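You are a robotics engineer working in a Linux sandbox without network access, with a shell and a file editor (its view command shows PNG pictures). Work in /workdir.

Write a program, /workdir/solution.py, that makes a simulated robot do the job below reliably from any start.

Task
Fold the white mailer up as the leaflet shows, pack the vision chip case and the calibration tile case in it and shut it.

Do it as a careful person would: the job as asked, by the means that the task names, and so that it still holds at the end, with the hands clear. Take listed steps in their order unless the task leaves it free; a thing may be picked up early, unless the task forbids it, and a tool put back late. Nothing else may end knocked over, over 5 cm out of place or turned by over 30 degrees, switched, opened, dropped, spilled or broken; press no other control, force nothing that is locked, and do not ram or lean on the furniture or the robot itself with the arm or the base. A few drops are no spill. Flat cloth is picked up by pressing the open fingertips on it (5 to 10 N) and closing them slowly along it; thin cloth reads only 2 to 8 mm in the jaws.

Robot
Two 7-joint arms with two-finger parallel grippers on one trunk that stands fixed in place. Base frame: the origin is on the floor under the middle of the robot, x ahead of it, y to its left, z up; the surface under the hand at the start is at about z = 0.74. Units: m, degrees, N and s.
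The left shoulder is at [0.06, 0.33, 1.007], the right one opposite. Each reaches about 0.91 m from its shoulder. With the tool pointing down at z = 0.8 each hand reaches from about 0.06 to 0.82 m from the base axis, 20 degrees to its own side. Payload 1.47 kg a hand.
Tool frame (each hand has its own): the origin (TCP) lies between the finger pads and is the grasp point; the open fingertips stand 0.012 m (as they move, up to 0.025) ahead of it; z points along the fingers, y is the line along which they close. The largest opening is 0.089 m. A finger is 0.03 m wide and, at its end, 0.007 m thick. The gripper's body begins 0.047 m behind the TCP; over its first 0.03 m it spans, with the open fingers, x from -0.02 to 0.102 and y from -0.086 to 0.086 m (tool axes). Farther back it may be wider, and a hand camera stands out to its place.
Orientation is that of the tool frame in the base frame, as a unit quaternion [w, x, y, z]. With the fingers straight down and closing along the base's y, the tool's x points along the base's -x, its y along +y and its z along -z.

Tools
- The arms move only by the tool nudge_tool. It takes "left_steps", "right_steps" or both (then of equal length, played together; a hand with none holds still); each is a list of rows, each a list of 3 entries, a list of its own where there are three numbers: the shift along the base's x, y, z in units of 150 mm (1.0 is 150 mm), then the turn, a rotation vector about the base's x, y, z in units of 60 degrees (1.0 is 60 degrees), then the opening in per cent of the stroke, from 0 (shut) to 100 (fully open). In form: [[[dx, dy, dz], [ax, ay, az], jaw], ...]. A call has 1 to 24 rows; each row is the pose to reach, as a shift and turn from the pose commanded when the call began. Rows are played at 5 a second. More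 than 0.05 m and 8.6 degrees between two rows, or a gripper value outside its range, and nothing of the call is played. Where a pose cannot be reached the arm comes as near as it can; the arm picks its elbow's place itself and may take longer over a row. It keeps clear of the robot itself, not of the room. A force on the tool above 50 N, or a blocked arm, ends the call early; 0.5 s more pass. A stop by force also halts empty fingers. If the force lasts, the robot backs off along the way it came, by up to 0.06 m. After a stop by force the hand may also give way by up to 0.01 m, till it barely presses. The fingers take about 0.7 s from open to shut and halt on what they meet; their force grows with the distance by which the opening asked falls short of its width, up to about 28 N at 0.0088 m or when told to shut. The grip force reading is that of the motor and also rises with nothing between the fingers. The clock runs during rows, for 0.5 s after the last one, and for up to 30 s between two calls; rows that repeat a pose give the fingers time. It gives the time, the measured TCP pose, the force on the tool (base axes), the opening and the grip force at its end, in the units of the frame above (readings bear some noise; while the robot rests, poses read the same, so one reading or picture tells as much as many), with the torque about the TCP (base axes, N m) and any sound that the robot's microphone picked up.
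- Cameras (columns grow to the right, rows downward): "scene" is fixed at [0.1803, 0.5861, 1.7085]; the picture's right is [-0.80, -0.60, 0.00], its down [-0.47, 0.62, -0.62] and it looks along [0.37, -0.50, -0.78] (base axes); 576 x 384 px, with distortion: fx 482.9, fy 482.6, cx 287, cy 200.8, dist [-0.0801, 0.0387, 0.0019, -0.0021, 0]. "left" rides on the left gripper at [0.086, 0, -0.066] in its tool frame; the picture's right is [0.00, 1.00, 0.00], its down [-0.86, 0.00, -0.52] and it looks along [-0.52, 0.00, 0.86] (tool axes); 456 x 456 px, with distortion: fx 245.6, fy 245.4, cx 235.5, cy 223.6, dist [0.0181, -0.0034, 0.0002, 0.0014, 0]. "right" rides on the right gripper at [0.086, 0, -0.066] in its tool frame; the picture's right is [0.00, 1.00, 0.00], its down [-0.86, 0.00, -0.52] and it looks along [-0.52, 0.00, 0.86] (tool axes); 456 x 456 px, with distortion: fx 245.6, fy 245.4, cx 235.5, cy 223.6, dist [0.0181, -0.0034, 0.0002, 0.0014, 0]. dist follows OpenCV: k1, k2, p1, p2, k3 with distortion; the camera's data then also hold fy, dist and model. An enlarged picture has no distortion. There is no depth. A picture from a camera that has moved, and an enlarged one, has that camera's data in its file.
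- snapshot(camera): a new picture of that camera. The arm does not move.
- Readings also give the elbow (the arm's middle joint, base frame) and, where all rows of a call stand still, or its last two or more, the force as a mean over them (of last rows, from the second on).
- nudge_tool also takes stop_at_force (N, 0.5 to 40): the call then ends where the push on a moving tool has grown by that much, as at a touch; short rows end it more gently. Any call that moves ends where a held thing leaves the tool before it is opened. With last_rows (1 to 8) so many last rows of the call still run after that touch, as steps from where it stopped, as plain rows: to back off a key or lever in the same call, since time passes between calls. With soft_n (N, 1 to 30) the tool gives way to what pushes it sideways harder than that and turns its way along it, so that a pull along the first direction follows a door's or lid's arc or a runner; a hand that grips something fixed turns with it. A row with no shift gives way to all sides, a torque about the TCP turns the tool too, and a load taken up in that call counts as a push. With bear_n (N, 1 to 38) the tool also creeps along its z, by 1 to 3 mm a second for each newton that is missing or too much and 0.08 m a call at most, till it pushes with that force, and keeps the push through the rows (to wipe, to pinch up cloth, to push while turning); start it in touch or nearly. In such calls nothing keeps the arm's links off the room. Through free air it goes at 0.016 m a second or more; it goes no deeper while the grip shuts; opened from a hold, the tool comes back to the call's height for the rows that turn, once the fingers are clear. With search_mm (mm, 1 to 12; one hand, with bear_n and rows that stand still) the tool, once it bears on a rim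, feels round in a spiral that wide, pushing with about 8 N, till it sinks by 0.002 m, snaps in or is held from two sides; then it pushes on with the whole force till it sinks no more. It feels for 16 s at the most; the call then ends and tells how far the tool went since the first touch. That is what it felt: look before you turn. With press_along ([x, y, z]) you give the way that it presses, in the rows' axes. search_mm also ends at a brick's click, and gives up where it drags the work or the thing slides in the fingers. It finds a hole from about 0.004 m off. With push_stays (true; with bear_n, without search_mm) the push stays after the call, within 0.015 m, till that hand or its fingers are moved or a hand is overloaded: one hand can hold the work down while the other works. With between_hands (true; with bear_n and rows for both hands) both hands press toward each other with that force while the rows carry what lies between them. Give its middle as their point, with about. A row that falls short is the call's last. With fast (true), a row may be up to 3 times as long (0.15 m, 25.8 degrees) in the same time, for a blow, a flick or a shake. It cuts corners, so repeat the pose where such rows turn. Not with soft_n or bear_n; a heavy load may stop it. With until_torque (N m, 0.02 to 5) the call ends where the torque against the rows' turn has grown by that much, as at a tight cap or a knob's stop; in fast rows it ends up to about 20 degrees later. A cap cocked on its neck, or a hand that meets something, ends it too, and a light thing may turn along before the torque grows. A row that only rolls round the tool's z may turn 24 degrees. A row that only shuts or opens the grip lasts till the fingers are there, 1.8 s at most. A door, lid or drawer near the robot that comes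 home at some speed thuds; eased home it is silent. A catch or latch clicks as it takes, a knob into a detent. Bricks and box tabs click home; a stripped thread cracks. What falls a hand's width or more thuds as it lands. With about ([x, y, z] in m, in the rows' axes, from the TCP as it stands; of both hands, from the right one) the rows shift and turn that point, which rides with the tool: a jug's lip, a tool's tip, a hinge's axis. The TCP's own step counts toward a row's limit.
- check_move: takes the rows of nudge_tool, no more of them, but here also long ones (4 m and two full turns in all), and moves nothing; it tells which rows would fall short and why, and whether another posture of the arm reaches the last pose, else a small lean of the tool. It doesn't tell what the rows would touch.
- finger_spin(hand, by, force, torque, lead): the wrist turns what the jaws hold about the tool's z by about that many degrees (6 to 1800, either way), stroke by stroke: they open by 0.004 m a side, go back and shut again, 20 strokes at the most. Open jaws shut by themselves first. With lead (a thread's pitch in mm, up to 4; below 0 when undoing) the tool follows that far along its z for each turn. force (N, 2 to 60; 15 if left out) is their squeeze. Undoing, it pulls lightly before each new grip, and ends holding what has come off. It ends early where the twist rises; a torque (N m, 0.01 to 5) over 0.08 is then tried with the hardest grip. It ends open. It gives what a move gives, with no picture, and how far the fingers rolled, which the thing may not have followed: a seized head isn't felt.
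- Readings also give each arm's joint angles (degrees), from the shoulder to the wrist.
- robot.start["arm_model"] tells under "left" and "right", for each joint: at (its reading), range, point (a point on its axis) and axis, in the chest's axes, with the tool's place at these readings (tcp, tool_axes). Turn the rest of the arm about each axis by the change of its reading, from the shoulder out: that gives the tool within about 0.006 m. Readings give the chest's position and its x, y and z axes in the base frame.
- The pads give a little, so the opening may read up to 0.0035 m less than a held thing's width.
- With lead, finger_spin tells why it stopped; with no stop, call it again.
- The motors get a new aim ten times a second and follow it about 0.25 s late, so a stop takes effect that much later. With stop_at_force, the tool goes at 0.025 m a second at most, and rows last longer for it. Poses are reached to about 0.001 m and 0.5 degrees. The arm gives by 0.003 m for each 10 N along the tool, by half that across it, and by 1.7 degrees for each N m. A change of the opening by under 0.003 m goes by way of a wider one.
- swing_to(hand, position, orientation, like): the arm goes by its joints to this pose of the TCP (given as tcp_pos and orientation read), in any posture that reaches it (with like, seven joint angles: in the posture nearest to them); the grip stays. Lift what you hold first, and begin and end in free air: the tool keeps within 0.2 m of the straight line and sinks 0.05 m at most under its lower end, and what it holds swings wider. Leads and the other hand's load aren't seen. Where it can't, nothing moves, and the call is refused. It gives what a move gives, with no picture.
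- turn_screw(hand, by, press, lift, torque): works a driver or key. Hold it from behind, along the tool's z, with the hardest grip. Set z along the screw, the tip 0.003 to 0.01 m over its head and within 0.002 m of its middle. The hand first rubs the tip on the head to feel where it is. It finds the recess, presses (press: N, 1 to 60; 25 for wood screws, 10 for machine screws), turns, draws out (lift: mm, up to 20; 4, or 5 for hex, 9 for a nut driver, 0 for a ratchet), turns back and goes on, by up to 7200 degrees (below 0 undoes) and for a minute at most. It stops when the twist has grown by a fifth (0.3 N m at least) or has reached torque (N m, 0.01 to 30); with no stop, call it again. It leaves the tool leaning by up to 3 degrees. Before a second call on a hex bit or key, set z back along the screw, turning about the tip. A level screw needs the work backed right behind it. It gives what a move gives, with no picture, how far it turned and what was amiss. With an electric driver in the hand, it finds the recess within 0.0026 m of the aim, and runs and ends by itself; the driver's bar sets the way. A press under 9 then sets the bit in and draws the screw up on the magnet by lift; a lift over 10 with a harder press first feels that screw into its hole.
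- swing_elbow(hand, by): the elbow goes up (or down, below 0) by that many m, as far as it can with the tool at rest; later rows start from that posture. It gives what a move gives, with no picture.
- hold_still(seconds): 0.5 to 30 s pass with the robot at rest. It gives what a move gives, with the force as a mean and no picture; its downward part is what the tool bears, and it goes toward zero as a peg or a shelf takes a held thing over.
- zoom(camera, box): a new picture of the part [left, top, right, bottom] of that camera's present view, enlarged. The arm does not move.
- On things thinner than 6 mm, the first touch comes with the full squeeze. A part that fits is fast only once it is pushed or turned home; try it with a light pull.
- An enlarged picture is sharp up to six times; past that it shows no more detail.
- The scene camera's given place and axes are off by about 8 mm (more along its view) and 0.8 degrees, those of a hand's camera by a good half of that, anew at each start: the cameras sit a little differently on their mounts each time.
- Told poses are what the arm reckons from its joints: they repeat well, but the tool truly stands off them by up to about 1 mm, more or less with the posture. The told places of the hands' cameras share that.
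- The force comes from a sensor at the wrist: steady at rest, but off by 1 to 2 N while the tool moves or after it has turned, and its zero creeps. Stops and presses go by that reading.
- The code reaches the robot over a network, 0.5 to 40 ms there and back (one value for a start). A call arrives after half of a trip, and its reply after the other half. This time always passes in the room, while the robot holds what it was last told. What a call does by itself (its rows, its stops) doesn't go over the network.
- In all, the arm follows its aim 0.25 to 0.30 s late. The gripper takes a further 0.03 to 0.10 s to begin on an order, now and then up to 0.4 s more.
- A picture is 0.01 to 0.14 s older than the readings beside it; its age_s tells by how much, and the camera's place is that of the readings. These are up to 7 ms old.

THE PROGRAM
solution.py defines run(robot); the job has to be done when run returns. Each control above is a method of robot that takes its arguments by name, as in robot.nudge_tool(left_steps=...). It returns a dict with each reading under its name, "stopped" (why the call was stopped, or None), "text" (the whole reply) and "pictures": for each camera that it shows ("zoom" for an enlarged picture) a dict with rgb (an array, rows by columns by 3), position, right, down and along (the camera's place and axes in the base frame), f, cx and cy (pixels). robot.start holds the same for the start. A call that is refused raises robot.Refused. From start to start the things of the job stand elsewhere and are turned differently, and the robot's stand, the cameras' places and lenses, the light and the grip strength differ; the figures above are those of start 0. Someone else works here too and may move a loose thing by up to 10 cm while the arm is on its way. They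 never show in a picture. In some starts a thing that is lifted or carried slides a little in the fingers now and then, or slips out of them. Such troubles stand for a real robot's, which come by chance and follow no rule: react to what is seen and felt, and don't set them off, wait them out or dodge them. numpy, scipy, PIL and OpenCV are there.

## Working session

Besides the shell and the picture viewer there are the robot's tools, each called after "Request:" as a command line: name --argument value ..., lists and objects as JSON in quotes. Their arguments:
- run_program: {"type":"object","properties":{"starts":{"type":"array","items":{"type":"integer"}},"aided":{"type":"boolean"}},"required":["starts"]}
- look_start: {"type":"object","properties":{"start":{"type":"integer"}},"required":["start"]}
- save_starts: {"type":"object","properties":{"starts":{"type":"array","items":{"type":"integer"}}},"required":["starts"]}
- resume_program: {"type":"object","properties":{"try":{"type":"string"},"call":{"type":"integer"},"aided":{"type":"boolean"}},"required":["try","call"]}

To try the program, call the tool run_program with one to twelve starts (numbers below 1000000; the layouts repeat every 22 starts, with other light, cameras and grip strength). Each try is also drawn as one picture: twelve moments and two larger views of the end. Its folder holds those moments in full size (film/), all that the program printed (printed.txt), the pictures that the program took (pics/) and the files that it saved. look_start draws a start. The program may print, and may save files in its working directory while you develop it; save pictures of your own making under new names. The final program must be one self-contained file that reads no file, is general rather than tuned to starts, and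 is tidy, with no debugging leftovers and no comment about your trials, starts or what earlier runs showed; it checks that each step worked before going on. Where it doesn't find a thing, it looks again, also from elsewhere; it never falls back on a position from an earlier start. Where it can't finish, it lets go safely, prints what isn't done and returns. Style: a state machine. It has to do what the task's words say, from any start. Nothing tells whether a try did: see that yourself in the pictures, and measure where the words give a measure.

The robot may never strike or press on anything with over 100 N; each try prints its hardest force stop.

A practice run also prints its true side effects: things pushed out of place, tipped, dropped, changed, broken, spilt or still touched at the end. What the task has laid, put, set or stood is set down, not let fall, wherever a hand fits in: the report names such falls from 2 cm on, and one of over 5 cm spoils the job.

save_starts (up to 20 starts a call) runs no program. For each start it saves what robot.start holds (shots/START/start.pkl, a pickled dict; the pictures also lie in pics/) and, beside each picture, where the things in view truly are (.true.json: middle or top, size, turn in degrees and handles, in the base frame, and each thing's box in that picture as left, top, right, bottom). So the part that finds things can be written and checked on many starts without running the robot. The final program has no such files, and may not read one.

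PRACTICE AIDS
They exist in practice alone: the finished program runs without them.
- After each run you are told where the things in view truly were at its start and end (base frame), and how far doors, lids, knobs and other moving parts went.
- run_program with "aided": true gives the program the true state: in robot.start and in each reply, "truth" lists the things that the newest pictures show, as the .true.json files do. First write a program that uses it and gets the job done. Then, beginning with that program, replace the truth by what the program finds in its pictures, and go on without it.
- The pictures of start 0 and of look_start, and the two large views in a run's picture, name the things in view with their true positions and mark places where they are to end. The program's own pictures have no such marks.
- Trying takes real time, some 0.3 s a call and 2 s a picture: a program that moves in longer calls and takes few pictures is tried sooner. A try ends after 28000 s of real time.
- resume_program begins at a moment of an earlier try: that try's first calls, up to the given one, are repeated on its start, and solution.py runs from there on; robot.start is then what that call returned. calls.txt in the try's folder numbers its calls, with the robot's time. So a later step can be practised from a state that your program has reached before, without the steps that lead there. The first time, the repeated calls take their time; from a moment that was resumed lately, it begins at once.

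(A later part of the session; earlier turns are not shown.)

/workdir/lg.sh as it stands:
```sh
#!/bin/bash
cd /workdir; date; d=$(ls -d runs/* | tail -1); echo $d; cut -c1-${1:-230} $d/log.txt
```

Request:
resume_program --try "024_start8" --call 145 --aided true

```text
start 8: the program ran to its end; ended at 337 s after 18 calls; force stops 0; side effects: loan box front is still touched; picture: runs/028_start8/film.png
truly, at the start (base frame, m): white mailer middle [0.57, 0.041, 0.741], turned -92.0 degrees; vision chip case middle [0.654, 0.415, 0.749], turned 53.0 degrees; white mailer inside top [0.574, 0.041, 0.743], turned -92.0 degrees; calibration tile case middle [0.701, -0.238, 0.749], turned 135.0 degrees; white mailer left front ear middle [0.487, 0.17, 0.741], turned to -0.0 degrees (shut 90.0, open 0.0); white mailer left inner wall middle [0.578, 0.242, 0.741], turned to 0.0 degrees (shut 90.0, open 0.0); white mailer left wall top middle [0.576, 0.209, 0.741], turned to 0.0 degrees (shut 90.0, open 0.0); white mailer left outer wall middle [0.575, 0.175, 0.741], turned to -0.0 degrees (shut 90.0, open 0.0); white mailer right front ear middle [0.478, -0.082, 0.741], turned to -0.0 degrees (shut 90.0, open 0.0); white mailer right inner wall middle [0.563, -0.16, 0.741], turned to 0.0 degrees (shut 90.0, open 0.0); white mailer right wall top middle [0.565, -0.127, 0.741], turned to 0.0 degrees (shut 90.0, open 0.0); white mailer right outer wall middle [0.566, -0.093, 0.741], turned to -0.0 degrees (shut 90.0, open 0.0); white mailer front wall middle [0.481, 0.044, 0.741], turned to -0.0 degrees (shut 90.0, open 0.0); white mailer left back ear middle [0.663, 0.164, 0.741], turned to 0.0 degrees (shut 90.0, open 0.0); white mailer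 right back ear middle [0.654, -0.088, 0.741], turned to 0.0 degrees (shut 90.0, open 0.0); white mailer back wall middle [0.66, 0.038, 0.741], turned to -0.0 degrees (shut 90.0, open 0.0)
truly, at the end (base frame, m): white mailer middle [0.526, 0.151, 0.742], turned -90.0 degrees; vision chip case middle [0.654, 0.415, 0.749], turned 53.0 degrees; white mailer inside top [0.53, 0.151, 0.743], turned -90.0 degrees; calibration tile case middle [0.701, -0.238, 0.749], turned 135.0 degrees; white mailer front wall middle [0.467, 0.151, 0.772], turned to 90.1 degrees (shut 90.0, open 0.0); white mailer right inner wall middle [0.526, 0.055, 0.773], turned to 92.7 degrees (shut 90.0, open 0.0); white mailer right wall top middle [0.526, 0.051, 0.803], turned to 86.6 degrees (shut 90.0, open 0.0); white mailer right outer wall middle [0.526, 0.048, 0.772], turned to 89.5 degrees (shut 90.0, open 0.0); white mailer back wall middle [0.585, 0.152, 0.772], turned to 89.4 degrees (shut 90.0, open 0.0); white mailer left lid wing middle [0.564, 0.243, 0.862], turned to 90.5 degrees (shut 90.0, open 0.0); white mailer lid middle [0.587, 0.152, 0.86], turned to -1.0 degrees (shut 90.0, open 0.0); white mailer left front ear middle [0.493, 0.252, 0.771], turned to 89.5 degrees (shut 90.0, open 0.0); white mailer left wall top middle [0.526, 0.252, 0.803], turned to 86.5 degrees (shut 90.0, open 0.0); white mailer left inner wall middle [0.526, 0.248, 0.773], turned to 92.8 degrees (shut 90.0, open 0.0); white mailer left outer wall middle [0.526, 0.255, 0.772], turned to 89.5 degrees (shut 90.0, open 0.0); white mailer left back ear middle [0.559, 0.252, 0.771], turned to 89.5 degrees (shut 90.0, open 0.0)
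truly, parts that move: white mailer left front ear turns from 90 (shut) to 0 (open) degrees: -0 at the start, -0 to 89.5 on the way, 89.5 at the end; white mailer left inner wall turns from 90 (shut) to 0 (open) degrees: 0 at the start, 0 to 92.8 on the way, 92.8 at the end; white mailer left wall top turns from 90 (shut) to 0 (open) degrees: 0 at the start, 0 to 86.8 on the way, 86.5 at the end; white mailer left outer wall turns from 90 (shut) to 0 (open) degrees: -0 at the start, -0 to 89.6 on the way, 89.5 at the end; white mailer right front ear turns from 90 (shut) to 0 (open) degrees: -0 at the start, -0 to -0 on the way, -0 at the end; white mailer right inner wall turns from 90 (shut) to 0 (open) degrees: 0 at the start, 0 to 92.7 on the way, 92.7 at the end; white mailer right wall top turns from 90 (shut) to 0 (open) degrees: 0 at the start, 0 to 86.8 on the way, 86.6 at the end; white mailer right outer wall turns from 90 (shut) to 0 (open) degrees: -0 at the start, -0 to 89.6 on the way, 89.5 at the end
```

```bash
cd /workdir && ./lg.sh 170
```

```text
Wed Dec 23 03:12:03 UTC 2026
runs/028_start8
== f.ready()
== f.arms.go(-1,Frame(525,150,-90).pose(-1,(215,-10,130),ry(20)@down()))
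== f.hold_front(1,Frame(EDGE+80,150,-90))
pinch 293.6 l[-352 -29 130] F[0.3 0.9 1.5] r[38 -59 31]w3 F[1.4 -0.8 0] @538,13,-91 back=84 front=90 lbe=90 li=92 lo=90 lt=87 rbe=90 ri=92 ro=90 rt=87
hold 297.1 l[-213 -11 130] F[0.3 0.8 1.6] r[39 -59 30]w3 F[2.8 -2.4 6.6] @526,152,-90 
== f.tuck(-1)
pinch 300.6 l[-64 69 209]w3 F[1.1 1.3 1.2] r[38 -59 30]w3 F[2.3 -2.2 6.9] @526,152,-90 lid=4
120 304.6 l[-63 38 162]w3 F[1.6 0.7 5.1] r[38 -59 30]w3 F[0.7 -0.4 6.6] @527,152,-90 lid=6 tuck=118
rest 308.0 l[-179 12 213]w30 F[1.2 0.9 2.6] r[38 -60 30]w3 F[2.4 -1.6 7.2] @527,152,-90 lid=1
== f.wing(-1)
swung 314.2 l[-206 128 128] F[0.3 1.1 3.3] r[39 -59 30]w3 F[2.1 -1.5 6.2] @526,152,-90 
45 317.1 l[-127 59 108]w60 F[-0.6 2.7 2.3] r[38 -59 30]w3 F[2.5 -2.9 6.2] @525,153,-89 tilt2 back=91 front=91 lw=32 lid=6
90 318.3 l[-100 47 108]w60 F[-1.5 1.7 2.2] r[38 -59 30]w3 F[2.9 -1.9 7] @527,151,-90 tilt2 lw=81 lid=-1
wing 320.8 l[-64 55 109]w18 F[-0.5 0.3 3.8] r[38 -59 30]w3 F[2.9 -0 5.1] @528,149,-91 back=90 lw=154 lid=-2
rest 329.7 l[-201 44 123]w60 F[0.5 1 2.7] r[38 -59 30]w3 F[2.9 -1.2 6.9] @527,151,-90 lw=90
 j left [-40 40 39 84 175 -66 176] [0.2502, 0.4491, 1.203]
 ! 336.8 [left hand out of reach, approached as far as the arm can: row 5 (row 5: joint 5, 7 at its end (1 is at the shoulder); short by 0.001 m and 21.0 degree]
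a pose was out of reach
```

```bash
cd /workdir && ls && ls dev && cat dev/p0_base.py
```

```text
MUJOCO_LOG.TXT
__pycache__
dev
lg.sh
mk.sh
pics
runs
shots
solution.py
start0
view
cam.py
dbg.py
e1.py
e10.py
e11.py
e12.py
e2.py
e3.py
e4.py
e5.py
e6.py
e7.py
e8.py
e9.py
lib0.py
loc.py
p0_base.py
p2_fold.py
rep.py
sim.py
tile.py
"""Folds a roll-end mailer from its flat blank, packs two cases in it and shuts it.

Lengths are in mm and angles in degrees. The mailer's frame lies on the table under the middle of
its floor, with x to its right side wall and y to its lid. It is folded with its front to the robot.
"""
import re
from collections import namedtuple

import cv2
import numpy as np
from scipy.spatial.transform import Rotation

# ---------------------------------------------------------------- geometry

LEFT, RIGHT = -1, 1
HAND = {LEFT: "left", RIGHT: "right"}
SHOULDER = {LEFT: (60, 330, 1007), RIGHT: (60, -330, 1007)}
TABLE_Z = 740.0
STROKE = 88.9
GIVE = 0.42  # how far an arm gives for each N

Pose = namedtuple("Pose", "p R jaw")


def vec(*values):
    return np.array(values, float)


def sin(angle):
    return np.sin(np.radians(angle))


def cos(angle):
    return np.cos(np.radians(angle))


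def wrap(angle, period=360.0):
    return (angle + period / 2) % period - period / 2


def heading_of(direction):
    return np.degrees(np.arctan2(direction[1], direction[0]))


def rx(a):
    return np.array([[1, 0, 0], [0, cos(a), -sin(a)], [0, sin(a), cos(a)]])


def ry(a):
    return np.array([[cos(a), 0, sin(a)], [0, 1, 0], [-sin(a), 0, cos(a)]])


def rz(a):
    return np.array([[cos(a), -sin(a), 0], [sin(a), cos(a), 0], [0, 0, 1]])


def turn_between(start, end):
    return Rotation.from_matrix(end @ start.T).as_rotvec(degrees=True)


def blend(a, b, share):
    turn = Rotation.from_rotvec(share * turn_between(a.R, b.R), degrees=True).as_matrix()
    return Pose(a.p + share * (b.p - a.p), turn @ a.R, a.jaw + share * (b.jaw - a.jaw))


def down(heading=0.0):
    """The tool pointing straight down, with its camera on the side of this heading."""
    return rz(heading) @ np.diag([1.0, -1.0, -1.0])


def tip_reach(jaw):
    """How far the fingertips stand ahead of the TCP: they swing on 55 mm links."""
    return np.sqrt(55.0 ** 2 - (jaw / 2 - 9.5) ** 2) - 29.9 - 0.5 * jaw / STROKE


def tip_pose(point, R, jaw=0.0, finger=0):
    """The pose with the middle of the fingertips, or one pad's end (finger = +-1), at a point."""
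    return Pose(np.asarray(point, float) - R @ vec(0, finger * jaw / 2, tip_reach(jaw)), R, jaw)


class Frame:
    """A place and heading on the table."""

    def __init__(self, x, y, yaw):
        self.x, self.y, self.yaw = float(x), float(y), float(wrap(yaw))
        self.origin, self.R = vec(x, y, TABLE_Z), rz(yaw)

    def world(self, points):
        return np.asarray(points, float) @ self.R.T + self.origin

    def local(self, points):
        return (np.asarray(points, float) - self.origin) @ self.R

    def pose(self, side, point, R, jaw=0.0, finger=0):
        """A tip_pose given for the right half of this frame, mirrored for the left."""
        local = tip_pose(point, R, jaw, finger)
        mirror = np.diag([side, 1.0, 1.0])
        return Pose(self.world(mirror @ local.p), self.R @ mirror @ R @ np.diag([1.0, side, 1.0]), jaw)


class Trouble(Exception):
    """A step did not work."""


# ---------------------------------------------------------------- arms

def rows_between(a, b, step, turn):
    only_rolls = np.allclose(a.p, b.p) and np.allclose(a.R[:, 2], b.R[:, 2])
    return max(np.linalg.norm(b.p - a.p) / step, np.linalg.norm(turn_between(a.R, b.R)) / (23 if only_rolls else turn))


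def lean_and_twist(side, pose):
    """A tool's lean from the vertical, its bearing from the shoulder and its camera's turn from that."""
    lean = Rotation.align_vectors([pose.R[:, 2]], [[0, 0, -1]])[0]
    bearing = heading_of(pose.p - SHOULDER[side])
    return lean.as_rotvec(), bearing, wrap(heading_of(lean.inv().apply(pose.R[:, 0])) - bearing)


def halfway(side, a, b):
    """The pose between two others on the way that never turns the camera past the shoulder, where the wrist ends."""
    lean, bearing, twist = ((p + q) / 2 for p, q in zip(lean_and_twist(side, a), lean_and_twist(side, b)))
    return blend(a, b, 0.5)._replace(R=Rotation.from_rotvec(lean).as_matrix() @ down(bearing + twist))


def upright_posture(model, side, pose):
    """The joint angles that reach a pose with the elbow straight up."""
    _, bearing, twist = lean_and_twist(side, pose)
    angles = vec(bearing, 20, 0, 100, 0, 60, -twist)
    for _ in range(60):
        R, shift, joints = np.eye(3), vec(0, 0, SHOULDER[side][2]), []
        for point, axis, turn in zip(model["point"], model["axis"], angles - model["at"]):
            point, axis = R @ vec(*point) * 1000 + shift, R @ axis
            joints.append((point, axis))
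            about = Rotation.from_rotvec(axis * turn, degrees=True).as_matrix()
            R, shift = about @ R, about @ (shift - point) + point
        tcp = R @ vec(*model["tcp"]) * 1000 + shift
        effect = np.array([[*np.cross(axis, tcp - point) / 300, *axis] for point, axis in joints]).T
        effect[:, 2] = 0
        error = np.r_[np.degrees(pose.p - tcp) / 300, turn_between(R @ np.transpose(model["tool_axes"]), pose.R)]
        step = np.linalg.solve(effect.T @ effect + 1e-3 * np.eye(7), effect.T @ error)
        angles += step / max(1, abs(step).max() / 15)
    return np.clip(angles, *np.transpose(model["range"]))


class Arms:
    """Moves the hands through poses and keeps track of what was last commanded."""

    def __init__(self, robot):
        self.robot = robot
        self.reply = robot.start
        self.aim = {side: self.measured(side) for side in HAND}
        self.heard = ""

    def measured(self, side):
        name = HAND[side]
        w, x, y, z = self.reply[name + "_orientation"]
        return Pose(1000 * vec(*self.reply[name + "_tcp_pos"]), Rotation.from_quat([x, y, z, w]).as_matrix(),
                    min(STROKE, 1000 * self.reply[name + "_grip_width"]))

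    def tip(self, side, finger=0):
        p, R, jaw = self.measured(side)
        return p + R @ vec(0, finger * jaw / 2, tip_reach(jaw))

    def force(self, side):
        return vec(*self.reply[HAND[side] + "_wrist_force"])

    def take(self, reply):
        self.reply = reply
        self.heard += reply["text"]

    def wait(self, seconds):
        self.take(self.robot.hold_still(seconds=seconds))

    def swing(self, side, pose):
        """Takes a hand through free air to a pose, and its arm to the posture with the elbow up."""
        like = upright_posture(self.robot.start["arm_model"][HAND[side]], side, pose)
        x, y, z, w = Rotation.from_matrix(pose.R).as_quat().tolist()
        self.take(self.robot.swing_to(hand=HAND[side], position=(pose.p / 1000).tolist(),
                                      orientation=[w, x, y, z], like=like.tolist()))
        self.aim[side] = pose._replace(jaw=self.aim[side].jaw)
        if self.reply["stopped"]:
            self.aim[side] = self.measured(side)
            raise Trouble(f"the {HAND[side]} arm was stopped: {self.reply['stopped']}")

    def go(self, side, *path, **options):
        return self.move({side: path}, **options)

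    def move(self, paths, step=40.0, turn=8.0, touch=None, carrying=False):
        """Plays the hands' paths together, in rows of at most this step and turn.

        With touch (N) it ends at a touch and tells whether there was one.
        """
        rows = self.rows(paths, step, turn)
        options = {"stop_at_force": touch} if touch else {}
        while rows:
            part = rows[:24]
            steps = {HAND[side] + "_steps": [self.relative(side, row[side]) for row in part] for side in part[0]}
            self.take(self.robot.nudge_tool(**steps, **options))
            why = self.reply["stopped"]
            if "out of reach" in self.reply["text"]:
                self.aim.update({side: self.measured(side)._replace(jaw=self.aim[side].jaw) for side in part[0]})
                raise Trouble("a pose was out of reach")
            if not why:
                self.aim.update(part[-1])
                rows = rows[24:]
            elif touch and "as much as was asked" in self.reply["text"]:
                for side in part[0]:
                    self.aim[side] = self.nearest_on(side, [self.aim[side]] + [row[side] for row in part])
                return True
            else:
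                before = self.aim
                self.aim = {side: self.measured(side)._replace(jaw=before[side].jaw) for side in HAND}
                card_slid_off = re.search(r"row (\d+).*left the tool", why)
                if carrying or not card_slid_off:
                    raise Trouble(f"a move was {why}")
                rest = [{**before, **row} for row in rows[int(card_slid_off.group(1)) - 1:]]
                rows = self.rows({side: [row[side] for row in rest] for side in HAND}, step, turn)
        return False

    def rows(self, paths, step, turn):
        rows, last = [], {side: self.aim[side] for side in paths}
        for index in range(max(len(path) for path in paths.values())):
            goals = [{side: path[min(index, len(path) - 1)] for side, path in paths.items()}]
            if any(np.linalg.norm(turn_between(last[side].R, goals[0][side].R)) > 60 for side in paths):
                goals.insert(0, {side: halfway(side, last[side], goals[0][side]) for side in paths})
            for goal in goals:
                need = max(rows_between(last[side], goal[side], step, turn) for side in paths)
                count = max(1, int(np.ceil(need - 1e-6)))
                rows += [{side: blend(last[side], goal[side], i / count) for side in paths} for i in range(1, count + 1)]
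                last = goal
        return rows

    def relative(self, side, pose):
        start = self.aim[side]
        return [((pose.p - start.p) / 150).tolist(), (turn_between(start.R, pose.R) / 60).tolist(),
                float(np.clip(100 * pose.jaw / STROKE, 0, 100))]

    def nearest_on(self, side, path):
        here = self.measured(side).p
        near = []
        for a, b in zip(path, path[1:]):
            along = b.p - a.p
            near.append(blend(a, b, np.clip((here - a.p) @ along / max(along @ along, 1e-9), 0, 1)))
        return min(near, key=lambda pose: np.linalg.norm(pose.p - here))


# ---------------------------------------------------------------- the mailer's shape

CARD = 3.0
Panel = namedtuple("Panel", "parent pivot axis outline")


def blank_panels():
    """Each panel of the flat blank: its parent, a point and the direction of its crease, its outline."""
    def whole(half):
        return half + [(-x, y) for x, y in reversed(half)]

    ear = [(100, 62.2), (150, 62.2), (153.8, 66.2), (153.8, 102), (129, 116), (100, 118)]
    panels = {
        "floor": (None, (0, 0), (1, 0), whole([(103.2, -59), (103.2, 59)])),
        "front": ("floor", (0, -59), (-1, 0), whole([(100.7, -120), (100.7, -59)])),
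        "back": ("floor", (0, 59), (1, 0), whole([(100.7, 59), (100.7, 120)])),
        "lid": ("back", (0, 120), (1, 0), whole([(92.5, 120), (92.5, 235)])),
        "tuck": ("lid", (0, 235), (1, 0),
                 whole([(87, 235), (87, 267), (85.5, 276), (81, 283), (74, 287.5), (65, 289)])),
    }
    for side, name in HAND.items():
        half = {
            "front ear": ("front", 100, [(x, -y) for x, y in reversed(ear)]),
            "back ear": ("back", 100, ear),
            "outer": ("floor", 103.2, [(103.2, -60.5), (164.4, -60.5), (164.4, 60.5), (103.2, 60.5)]),
            "top": (name + " outer", 164.4, [(164.4, -56), (171, -56), (171, 56), (164.4, 56)]),
            "inner": (name + " top", 171, [(171, -56), (229.2, -53), (229.2, 53), (171, 56)]),
            "wing": ("lid", 92, [(92, 122.5), (100, 124), (109, 128), (118, 134.5), (126, 143), (134, 155),
                                 (143, 171.5), (143, 210), (92, 228)]),
        }
        for part, (parent, crease, outline) in half.items():
            panels[f"{name} {part}"] = (parent, (side * crease, 0), (0, -side),
                                        [(side * x, y) for x, y in outline][::side])
    return {name: Panel(parent, vec(*pivot, CARD / 2), vec(*axis, 0), vec(*[(x, y, CARD / 2) for x, y in outline]))
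            for name, (parent, pivot, axis, outline) in panels.items()}


PANELS = blank_panels()
```

```bash
cd /workdir && cat dev/p2_fold.py && cat dev/dbg.py dev/e9.py dev/e12.py
```

```text
# ---------------------------------------------------------------- folding

def on_panel(angle, along, off=CARD / 2):
    """(outward, up) from a crease to a point on the outside of a panel that is raised by an angle."""
    return vec(along * cos(angle) + off * sin(angle), along * sin(angle) - off * cos(angle))


def under_edge(angle, length, depth, tilt):
    """The same for the end of a tilted pad that reaches in under the panel's edge by a depth."""
    return on_panel(angle, length) - on_panel(max(angle, 90 - tilt), depth, 0)


def lifted(pose, by):
    return pose._replace(p=pose.p + vec(0, 0, by))


def backed(pose, by):
    return pose._replace(p=pose.p - by * pose.R[:, 2])


def sweep(first, last, step):
    return np.linspace(first, last, int(np.ceil(abs(last - first) / step)) + 1)


def ramp(value, *pairs):
    return float(np.interp(value, *zip(*pairs)))


class Folder:
    """The hand movements that fold the mailer, which lies in self.box."""

    SET_TIME = 6.0
    LEANING = ry(20) @ down()

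    def __init__(self, arms):
        self.arms = arms
        self.box = None
        self.way_out = {}

    def ready(self):
        for side in (RIGHT, LEFT):
            self.arms.swing(side, Pose(vec(480, -side * 250, 1000), down(-side * 45), STROKE))

    def aside(self, side, camera=0.0):
        return self.box.pose(side, (215, -10, 130), ry(20) @ down(camera))

    def press(self, side, pose, force=24.0):
        """Lowers a hand from just above something until it presses straight down on it with this force."""
        arms = self.arms
        arms.go(side, lifted(pose, 4))
        free, felt, aim = arms.force(side), np.zeros(3), pose.p
        for _ in range(10):
            share = 1.0 if felt[2] < 0.5 * force else 0.6
            aim = aim + (felt - vec(0, 0, min(force, 2 * felt[2] + 9))) * GIVE * share
            arms.go(side, pose._replace(p=aim), step=8)
            felt = arms.force(side) - free
            if felt[2] > 0.8 * force and np.hypot(*felt[:2]) < 0.2 * force:
                return
            if felt[2] < 2 and pose.p[2] - aim[2] > 12:
                break
        if felt[2] < 0.6 * force:
            raise Trouble("the holding hand got no hold")

    def on_floor(self, side, y=8):
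        return self.box.pose(side, (36, y, CARD + 5), self.LEANING)

    def back_wall(self, overhang):
        arms, box = self.arms, self.box
        slant = rx(45) @ down(180)
        holder = box.pose(LEFT, (10, -27, CARD + 3), slant)
        lever = box.pose(LEFT, (30, -98, CARD + 3), slant)

        def lifter(angle, x=68.0, jaw=48.0):
            R = rz(ramp(angle, (25, 0), (75, 70), (110, 80))) @ ry(ramp(angle, (25, 62), (80, 15), (130, 0))) \
                @ rx(ramp(angle, (8, 10), (30, 22))) @ down(90)
            below = ramp(angle, (8, 11), (30, 15), (80, 2))
            out, up = on_panel(angle, ramp(angle, (25, 200), (80, 186)), below)
            return box.pose(RIGHT, (x - ramp(angle, (25, 0), (80, 6)), 59 + out, CARD / 2 + up), R, jaw, 1)

        arms.move({LEFT: [lifted(lever, 80), lifted(lever, 6)],
                   RIGHT: [lifted(lifter(8, 96), 80), lifter(8, 96)]})
        arms.go(LEFT, lifted(lever, -2 - (overhang - 8) * sin(15)), step=3); show('seesaw')
        arms.go(RIGHT, lifter(8), step=8); show('under')
        arms.go(LEFT, lifted(lever, 6), step=4); show('rests')
        arms.go(LEFT, lifted(holder, 16))
        self.press(LEFT, holder, 33); show('hold')
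        arms.go(RIGHT, *[lifter(a) for a in sweep(14, 137, 6)]); show(137)
        arms.wait(self.SET_TIME)
        arms.go(RIGHT, *[lifter(a, jaw=56) for a in sweep(137, 70, 10)], lifted(lifter(70, jaw=56), 70)); show('rest')

    def front_wall(self):
        arms, box = self.arms, self.box

        def lifter(angle, length=60.0):
            tilt = ramp(angle, (20, 38), (90, 22))
            out, up = under_edge(angle, length, 12, tilt)
            return box.pose(RIGHT, (65, -59 - out, CARD / 2 + up), rx(tilt) @ down(180), 34, -1)

        start = lifted(lifter(0, 76), 40)
        arms.move({LEFT: [box.pose(LEFT, (10, -28, 40), rx(45) @ down(180)), box.pose(LEFT, (150, -80, 90), down(100)),
                          box.pose(LEFT, (100, -30, 60), self.LEANING), lifted(self.on_floor(LEFT, 12), 20)],
                   RIGHT: [box.pose(RIGHT, (200, 100, 270), down(170), 34), box.pose(RIGHT, (220, -60, 230), down(180), 34),
                           box.pose(RIGHT, (180, -130, 120), rx(20) @ down(180), 34), start]})
        self.way_out[LEFT] = [lifted(self.on_floor(LEFT, 12), 12), lifted(self.on_floor(LEFT, 5), 95), self.aside(LEFT)]
        self.press(LEFT, self.on_floor(LEFT, 12), 28); show('hold')
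        arms.go(RIGHT, lifter(-2, 76), lifter(-2), step=12); show('edge')
        arms.go(RIGHT, *[lifter(a) for a in sweep(8, 60, 10)]); show(60)
        arms.go(RIGHT, *[lifter(a) for a in sweep(70, 140, 10)]); show(140)
        arms.go(RIGHT, *[lifter(a) for a in sweep(141, 161, 0.9)]); show(162)
        arms.wait(self.SET_TIME); show('set')
        arms.go(RIGHT, *[lifter(a) for a in sweep(150, 80, 15)], lifted(lifter(80), 40)); show('rest')
        arms.go(RIGHT, *[self.aside(RIGHT, camera) for camera in (180, 90, 0)])

    def ear(self, side, end):
        """Folds in the front (end = -1) or back (+1) ear of one side."""
        arms, box = self.arms, self.box
        first, wall = (-30, 60) if end < 0 else (0, 62)

        def pusher(angle, gap=0.0):
            out, inward = on_panel(angle, ramp(angle, (0, 45), (90, 38)), ramp(angle, (0, 14), (90, 13)) + gap)
            R = rz(-end * ramp(angle, (0, -10), (30, -5), (140, 35))) @ ry(40) @ down()
            return box.pose(side, (100 + out, end * (wall - inward), ramp(angle, (0, 16), (90, 23))), R)

        arms.go(side, backed(pusher(first, 14), 80), pusher(first, 14))
        arms.go(side, *[pusher(a) for a in sweep(first, 30, 15)]); show('ear30')
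        arms.go(side, *[pusher(a) for a in sweep(45, 155, 15)]); show('ear')
        arms.wait(3.0)
        arms.go(side, *[pusher(a) for a in sweep(135, 75, 20)], backed(pusher(70), 70)); show('rest')

    def side_wall(self, side):
        """Raises a side wall and rolls its inner wall over the ears until its tabs are home."""
        arms, box = self.arms, self.box

        def hand(x, z, jaw=0.0, tilt=0.0):
            return box.pose(side, (x, -8, z), ry(tilt) @ rx(4) @ down(270), jaw, 1)

        def lifter(angle, gap=0.0):
            out, up = on_panel(angle, 126)
            return hand(103.2 + out + 18 + gap, up - 22)

        def roll(angle):
            """The point on the inner wall's outside that is pushed when it is rolled over by this angle."""
            along, off = ramp(angle, (25, 35), (80, 47)), ramp(angle, (0, 19), (25, 10), (90, 1.5))
            up, inward = on_panel(min(90, 0.7 * angle), 6.6, 0) + on_panel(angle, along, off)
            return 103.2 - inward, max(62.7 + up, 21)

        def squeezer(angle):
            """The tabs have to slide over the floor, so the last of the way leads a little upward."""
            x, z = roll(angle)
            tilt = ramp(angle, (110, 6), (150, -10))
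            return hand(x, z, (104.7 - x) * cos(tilt) - (62.7 - z) * sin(tilt) + ramp(angle, (110, 8), (160, 2), (180, 0)), tilt)

        over = [box.pose(side, (170, -25, 150), down(camera)) for camera in (20, 140, 260)]
        arms.go(side, *over, lifted(lifter(40, 4), 70), lifter(40, 4))
        arms.go(side, *[lifter(a) for a in sweep(46, 90, 8)]); show(90)
        arms.go(side, *[hand(*roll(a)) for a in sweep(10, 95, 12)]); show('flat')
        arms.go(side, *[hand(*roll(95), jaw, -6) for jaw in sweep(0, 80, 14)], hand(*roll(110), 80, 6)); show('open')
        for a in sweep(112, 180, 10):
            arms.go(side, squeezer(a)); show(round(a))
        arms.go(side, arms.aim[side]._replace(jaw=0)); show('squeeze')
        arms.go(side, hand(100, 24)); show('upright')
        arms.go(side, hand(88, 24, 24), hand(88, 76, 24), hand(98, 76)); show('open')
        self.press(side, hand(98, 66)); show('home')
        arms.go(side, hand(98, 100), *over[::-1], self.aside(side)); show('rest')

    def on_lid(self, lean, x, along, inward=0.0):
        """A point by the open lid, which stands in line with the back wall at this angle."""
        out, up = on_panel(lean, 61 + along, -inward)
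        return vec(x, 59 + out, CARD / 2 + up)

    def tuck(self, side):
        """Creases the tuck flap no further than needed: its spring will keep the lid shut."""
        arms, box = self.arms, self.box

        def pinch(angle, jaw=0.0):
            along, inward = on_panel(angle, 32, 0)
            return box.pose(side, self.on_lid(87, 66, 115 + along, inward), rx(angle - 3) @ ry(74) @ down(), jaw)

        arms.go(side, self.aside(side), backed(pinch(0, 60), 100), pinch(0, 60), pinch(0)); show('pinch')
        arms.go(side, *[pinch(a) for a in sweep(0, 122, 8)]); show(120)
        arms.go(side, *[pinch(a) for a in sweep(114, 60, 8)], pinch(60, 30), backed(pinch(60, 30), 120)); show('rest')

    def wing(self, side):
        """Pushes a wing round with the back of a finger and then squeezes it toward the lid."""
        arms, box = self.arms, self.box

        def pusher(angle, lean=None):
            lean = lean or ramp(angle, (60, 95), (110, 86))
            out, inward = on_panel(angle, 40, ramp(angle, (0, 12), (100, 1.5)))
            jaw = ramp(angle, (100, 60), (130, inward + 1.5))
            return box.pose(side, self.on_lid(lean, 92 + out + ramp(angle, (0, 0), (60, 6.5)), 46, inward),
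                            rx(lean - 90) @ ry(80) @ down(180), jaw, -1)

        arms.go(side, self.aside(side), self.aside(side, 180))
        arms.swing(side, lifted(backed(pusher(0, 76), 80), 20)); show('swung')
        arms.go(side, backed(pusher(0, 76), 40), pusher(0, 76))
        arms.go(side, *[pusher(a) for a in sweep(0, 45, 15)]); show(45)
        arms.go(side, *[pusher(a) for a in sweep(60, 90, 15)]); show(90)
        arms.go(side, *[pusher(a) for a in sweep(100, 158, 10)]); show('wing')
        arms.wait(self.SET_TIME)
        arms.go(side, *[pusher(a) for a in sweep(145, 75, 15)], backed(pusher(75), 90)); show('rest')
        arms.swing(side, self.aside(side, 180))
        arms.go(side, self.aside(side))

    def shut(self, side):
        """Takes the lid and its tuck flap between the open fingers, leads the flap in and presses the lid down."""
        arms, box = self.arms, self.box

        def spot(lid, along, tuck=0.0, beyond=0.0):
            out, up = on_panel(90 + lid, along, 0) + on_panel(90 + lid + tuck, beyond)
            return vec(-45, 62 + out, 62.5 + up)

        def on_tuck(lid, tuck, gap=0.0):
            tilt, beyond = ramp(lid, (0, -4), (76, 14)), ramp(lid, (0, 36), (76, 28))
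            jaw = (beyond * sin(tuck) + CARD + gap) / cos(lid - tilt)
            return box.pose(side, spot(lid, 115, tuck, beyond), rx(tilt) @ down(180), jaw, -1)

        def on_top(lid, along, jaw):
            return box.pose(side, spot(lid, along), down(180), jaw, 1)

        start = on_tuck(-5, 45, 30)
        arms.go(side, box.pose(side, (215, 10, 200), down(90)), box.pose(side, (180, 30, 260), down(180), start.jaw),
                lifted(start, 40), start); show('over')
        arms.go(side, *[on_tuck(-3, a, ramp(a, (70, 25), (100, 4))) for a in sweep(55, 100, 10)]); show('bent')
        arms.go(side, *[on_tuck(a, 104) for a in sweep(0, 24, 5)]); show(24)
        arms.go(side, *[on_tuck(a, ramp(a, (24, 104), (50, 121))) for a in sweep(27, 50, 4)]); show(50)
        arms.go(side, *[on_tuck(a, ramp(a, (66, 121), (76, 112))) for a in sweep(53, 76, 3)]); show('in')
        arms.go(side, on_top(80, 54, 86)); show('free')
        arms.go(side, *[on_top(a, 54, 86) for a in sweep(83, 92, 3)]); show('90')
        arms.wait(self.SET_TIME)
        arms.go(side, on_top(82, 54, 86), on_top(86, 100, 0)); show('off')
        self.press(side, on_top(89, 100, 0), 12); show('down')
        arms.wait(self.SET_TIME); show('set')
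        arms.go(side, on_top(83, 100, 0), lifted(on_top(83, 100, 0), 60)); show('rest')

    def start_side_wall(self, side):
        """Tips the mailer up to get a finger under a side wall, and creases that so that it stays half up."""
        arms, box = self.arms, self.box

        def lifter(angle, along=118.0):
            out, up = on_panel(angle, along, 11)
            return box.pose(side, (103.2 + out, ramp(angle, (20, -32), (80, -20)), max(up, 13)), ry(40) @ down())

        arms.move({-side: [self.on_front(-side), self.on_front(-side, tip=11), self.on_front(-side, tip=22)],
                   side: [self.aside(side), lifted(lifter(0, 155), 50), lifter(0, 155)]}, step=20); show('tipped')
        arms.go(side, lifter(0)); show('under')
        arms.go(-side, self.on_front(-side, tip=11), self.on_front(-side), lifted(self.on_front(-side), -6), step=10); show('down')
        arms.go(side, *[lifter(a, ramp(a, (15, 118), (60, 104))) for a in sweep(15, 90, 10)]); show('up')
        arms.wait(3.0)
        arms.go(side, *[lifter(a, 104) for a in sweep(80, 40, 15)], lifter(38, 150), lifted(lifter(38, 150), 60)); show('rest')

    def let_go(self, *sides):
        """Takes holding hands off the mailer."""
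        paths = {side: self.way_out.pop(side) for side in sides or HAND if side in self.way_out}
        if paths:
            self.arms.move(paths)

    def hold_lid(self, side, lean):
        """Takes the open lid by its root and holds it, and with it the back wall, upright."""
        arms, box = self.arms, self.box

        def pinch(angle, jaw=0.0):
            return box.pose(side, self.on_lid(angle, 73, 18), rx(angle - 90) @ ry(85) @ down(180), jaw)

        self.let_go(side)
        way = [self.aside(side, camera) for camera in (0, 90, 180)]
        arms.go(side, *way, backed(pinch(lean, 50), 80), pinch(lean, 50), pinch(lean)); show('pinch')
        self.way_out[side] = [pinch(93), pinch(84, 50), backed(pinch(84, 50), 80)] + way[::-1]
        arms.go(side, *[pinch(a) for a in sweep(lean, 93, 5)], lifted(pinch(93), -5)); show('hold')

    def on_front(self, side, jaw=0.0, tip=0.0):
        """A pinch on the front wall, which may tip the mailer up about its back edge."""
        point = vec(0, 59, 0) + rx(-tip) @ vec(38, -118, 32)
        return self.box.pose(side, point, rx(-0.8 * tip) @ ry(12) @ down(), jaw)

    def hold_front(self, side, goal=None):
        """Takes the mailer by its front wall, slides it to a goal and holds it down."""
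        arms = self.arms
        self.let_go(side)
        arms.go(side, self.aside(side), backed(self.on_front(side, 44), 75), self.on_front(side, 44), self.on_front(side)); show('pinch')
        self.box = goal or self.box
        self.way_out[side] = [self.on_front(side), self.on_front(side, 30), backed(self.on_front(side, 30), 75), self.aside(side)]
        arms.go(side, self.on_front(side), lifted(self.on_front(side), -6), step=10); show('hold')

    def back_up(self, side):
        """Sets a hand behind the back wall, so that the mailer cannot slide away."""
        self.let_go(side)
        behind = self.box.pose(side, (52, 77, 50), rz(5) @ ry(65) @ down(90))
        near = behind._replace(p=behind.p + 12 * self.box.R[:, 1])
        self.way_out[side] = [near, backed(near, 80), self.aside(side, 90), self.aside(side)]
        self.arms.swing(side, backed(near, 170))
        self.arms.go(side, near, behind); show('hold')

# ---- development only
import io,re,time,pickle
np.set_printoptions(precision=1,suppress=True,linewidth=250)
TRUTH={}; LOG=[None]; CUR={}
SHORT={'front wall':'front','back wall':'back','lid':'lid','tuck flap':'tuck'}
for s_ in ('left','right'):
    for k_,v_ in {'front ear':'front ear','back ear':'back ear','outer':'outer wall','top':'wall top','inner':'inner wall','wing':'lid wing'}.items(): SHORT[f'{s_} {v_}']=f'{s_} {k_}'
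def log(*a):
    s=io.StringIO(); print(*a,file=s); t=re.sub(' +',' ',s.getvalue()).replace('[ ','[').replace(' ]',']').replace("'",'').replace('. ',' ').replace('.]',']').replace('w-1 ',' ').replace('w0 ',' ').replace('F[0 0 0]','').replace('array','')
    if LOG[0]: print(t,end='')
    else: open('log.txt','a').write(t)
def note(r):
    for t in r.get('truth') or []:
        n=t['name'].replace('white mailer ',''); TRUTH[SHORT.get(n,n)]=dict(t,at=r.get('clock',CUR.get('clock')))
    CUR['clock']=r.get('clock',CUR.get('clock'))
_take=Arms.take
def take(self,r):
    _take(self,r); note(r)
    e=[l for l in r['text'].split('\n') if l and not l.startswith(('clock','left_','right_','chest','left joints','right joints','stops so','hardest')) and 'as much as was asked' not in l and 'mean' not in l]
    for h in ('left','right'):
        j=r[h+'_joint angles']
        if abs(j[6])>155 or abs(j[5])<18 or abs(j[2])>120 or r.get(h+'_elbow',[0,0])[1]<-.42: log('  j',h,np.round(j),r.get(h+'_elbow'))
    if e: log('  !',r['clock'],[x[:150] for x in e])
Arms.take=take
def true_frame():
    m=TRUTH['white mailer']; return Frame(m['centre'][0]*1000,m['centre'][1]*1000,m['yaw'])
def show(tag='',*keys):
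    A=CUR['arms']
    if 'white mailer' not in TRUTH:
        F=CUR['job'].box; log(tag,A.reply['clock'],*[f"{HAND[s][0]}{F.local(A.tip(s)).round()}w{A.measured(s).jaw:.0f} F{(A.force(s)@F.R).round(1)}" for s in HAND]); return
    F=true_frame(); m=TRUTH['white mailer']
    last=CUR.setdefault('last',{}); ch={n for n,t in TRUTH.items() if 'now' in t and abs(t['now']-last.get(n,0))>1.5}; last.update({n:TRUTH[n]['now'] for n in ch})
    ang=' '.join((''.join(w[0] for w in n.split()) if ' ' in n else n)+f"={t['now']:.0f}"+('?' if t['at']!=CUR['clock'] else '') for n,t in sorted(TRUTH.items()) if 'now' in t and (n in ch or tag=='all') and (not keys or any(k in n for k in keys)))
    log(tag,A.reply['clock'],*[f"{HAND[s][0]}{F.local(A.tip(s)).round()}w{A.measured(s).jaw:.0f} F{(A.force(s)@F.R).round(1)}" for s in HAND],f"@{F.x:.0f},{F.y:.0f},{F.yaw:.0f}"+(f" tilt{m['tilt']}" if m['tilt'] else '')+('?' if m['at']!=CUR['clock'] else ''),ang)

_init=Arms.__init__
def init(self,robot):
    if 'arm_model' not in robot.start: robot.start['arm_model']=ARM0
    _init(self,robot)
Arms.__init__=init
ARM0={'left': {'at': [75.02, -35.18, -57.19, 127.81, -30.04, 75.21, -148.35], 'range': [[-175.0, 175.0], [-116.0, 118.0], [-175.0, 175.0], [-3.0, 181.0], [-175.0, 175.0], [-95.0, 178.0], [-175.0, 175.0]], 'point': [[0.06, 0.33, 0.0], [0.06, 0.33, 0.0], [0.0164, 0.4931, 0.2395], [0.065, 0.482, 0.2559], [0.3818, 0.3322, 0.2336], [0.3818, 0.3322, 0.2336], [0.4466, 0.2923, 0.1367]], 'axis': [[0.0, 0.0, -1.0], [0.966, 0.2585, 0.0], [0.1489, -0.5565, -0.8174], [0.3459, 0.8037, -0.4842], [-0.8232, 0.5076, 0.2545], [0.5248, 0.8512, 0.0], [-0.0007, 0.0004, 1.0]], 'slides': [False, False, False, False, False, False, False], 'tcp': [0.4467, 0.2922, -0.0131], 'tool_axes': [[-1.0, 0.0001, -0.0007], [0.0001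, 1.0, -0.0004], [0.0007, -0.0004, -1.0]]}, 'right': {'at': [85.57, -22.54, -50.52, 114.08, -17.48, 81.11, -139.8], 'range': [[-175.0, 175.0], [-116.0, 118.0], [-175.0, 175.0], [-3.0, 181.0], [-175.0, 175.0], [-95.0, 178.0], [-175.0, 175.0]], 'point': [[0.06, -0.33, 0.0], [0.06, -0.33, 0.0], [0.0513, -0.442, 0.2706], [0.0941, -0.4144, 0.2834], [0.3767, -0.2069, 0.3036], [0.3767, -0.2069, 0.3036], [0.4349, -0.158, 0.2066]], 'axis': [[0.0, 0.0, 1.0], [-0.997, 0.0772, 0.0], [-0.0296, -0.3822, 0.9236], [-0.5789, 0.7598, 0.2959], [0.756, 0.6361, -0.1543], [-0.6439, 0.7651, -0.001], [0.0008, -0.0007, -1.0]], 'slides': [False, False, False, False, False, False, False], 'tcp': [0.4351, -0.1581, 0.0568], 'tool_axes': [[-1.0, 0.0019, -0.0008], [0.0019, 1.0, -0.0007], [0.0008, -0.0007, -1.0]]}}
EDGE=445
def drag(f,x):
    A=f.arms
    for i in range(5):
        f.box=true_frame(); d=x-f.box.x
        if abs(d)<3: break
        if i==0: p=f.box.pose(RIGHT,(0,45,3),down(90)); A.go(RIGHT,lifted(p,30)); f.press(RIGHT,p,20)
        A.go(RIGHT,A.aim[RIGHT]._replace(p=A.aim[RIGHT].p+(1.3*d+np.sign(d)*(5 if i==0 else 0),0,0)),step=4); show('drag')
    A.go(RIGHT,lifted(A.measured(RIGHT),20)._replace(jaw=0),lifted(A.measured(RIGHT),80)._replace(jaw=0))
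STEPS=['drag(f,EDGE+75)','f.back_wall(45)','f.front_wall()','f.draw_to(Frame(EDGE+33,f.box.y/2,-90))','f.hold_floor(-1)','f.ear(1,-1)','f.ear(1,1)','f.hold_floor(1)','f.ear(-1,-1)','f.ear(-1,1)','f.start_side_wall(-1)','f.side_wall(-1)','f.hold_floor(-1)','f.start_side_wall(1)','f.side_wall(1)']
def steps(f,S):
    for c in S:
        f.box=f.box if f.way_out else true_frame(); log('==',c); eval(c)
        if 'back_wall' in c and TRUTH['back']['now']<60: return
        if 'front_wall' in c and TRUTH['front']['now']<60: return
def run(robot):
    A=Arms(robot); CUR['arms']=A; note(robot.start); f=Folder(A)
    try: steps(f,STEPS[1:])
    except Trouble as e: log(e)
def pack(f,side,name,width):
    for i in range(4):
        try: return pack1(f,side,name,width)
        except Trouble as e: log(e); f.arms.wait(1)
def pack1(f,side,name,width):
    A=f.arms
    for z in (140,70,30,0):
        t=TRUTH[name]; c=Frame(t['centre'][0]*1000,t['centre'][1]*1000,0)
        h=side*70+wrap(t['yaw']-side*70,180)
        g=c.pose(1,(0,0,7),down(h),width+24)
        A.go(side,lifted(g,z)); log(z,TRUTH[name]['centre'])
    A.go(side,c.pose(1,(0,0,7),down(h),width)._replace(jaw=0)); show('grip')
    put=f.box.pose(side,(35,2,10),down(270),width)._replace(jaw=0)
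    mid=f.box.pose(side,(275,-30,90),down(220),width)._replace(jaw=0)
    if A.measured(side).jaw<width-5: raise Trouble('missed')
    L=f.box.local(A.aim[side].p); out=A.aim[side]._replace(p=f.box.world((side*max(275,abs(L[0])),L[1],60)))
    A.go(side,lifted(A.aim[side],25),out,mid,put._replace(p=put.p+[-20,0,80]),lifted(put,70),lifted(put,6),carrying=True); show('over')
    A.go(side,lifted(put,-1),step=3); show('put')
    A.go(side,put._replace(jaw=width+6)); show('open')
    A.go(side,lifted(A.aim[side],90),f.box.pose(side,(215,-30,130),down(260)),*[f.aside(side,c) for c in (180,90,0)]); show('out')
    t=TRUTH[name]; log(name,true_frame().local(np.array(t['centre'])*1000),t['yaw'])
def seat(f,side):
    A=f.arms; p=f.box.pose(side,(98,0,65),down())
    A.go(side,f.aside(side),lifted(p,40)); f.press(side,p,12); show('12'); f.press(side,p,26); show('26'); A.go(side,lifted(p,40),f.aside(side)); show('off')
STEPS=['f.ready()','f.arms.go(-1,Frame(525,150,-90).pose(-1,(215,-10,130),ry(20)@down()))','f.hold_front(1,Frame(EDGE+80,150,-90))','f.tuck(-1)','f.wing(-1)','f.let_go()','f.hold_front(-1)','f.wing(1)','f.back_up(1)','f.let_go(-1)','f.shut(-1)','f.let_go()','f.arms.wait(10)']
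def run(robot):
    A=arms=Arms(robot); CUR['arms']=A; note(robot.start); f=Folder(A)
    try:
        steps(f,STEPS); show('all')
    except Trouble as e: log(e)
```

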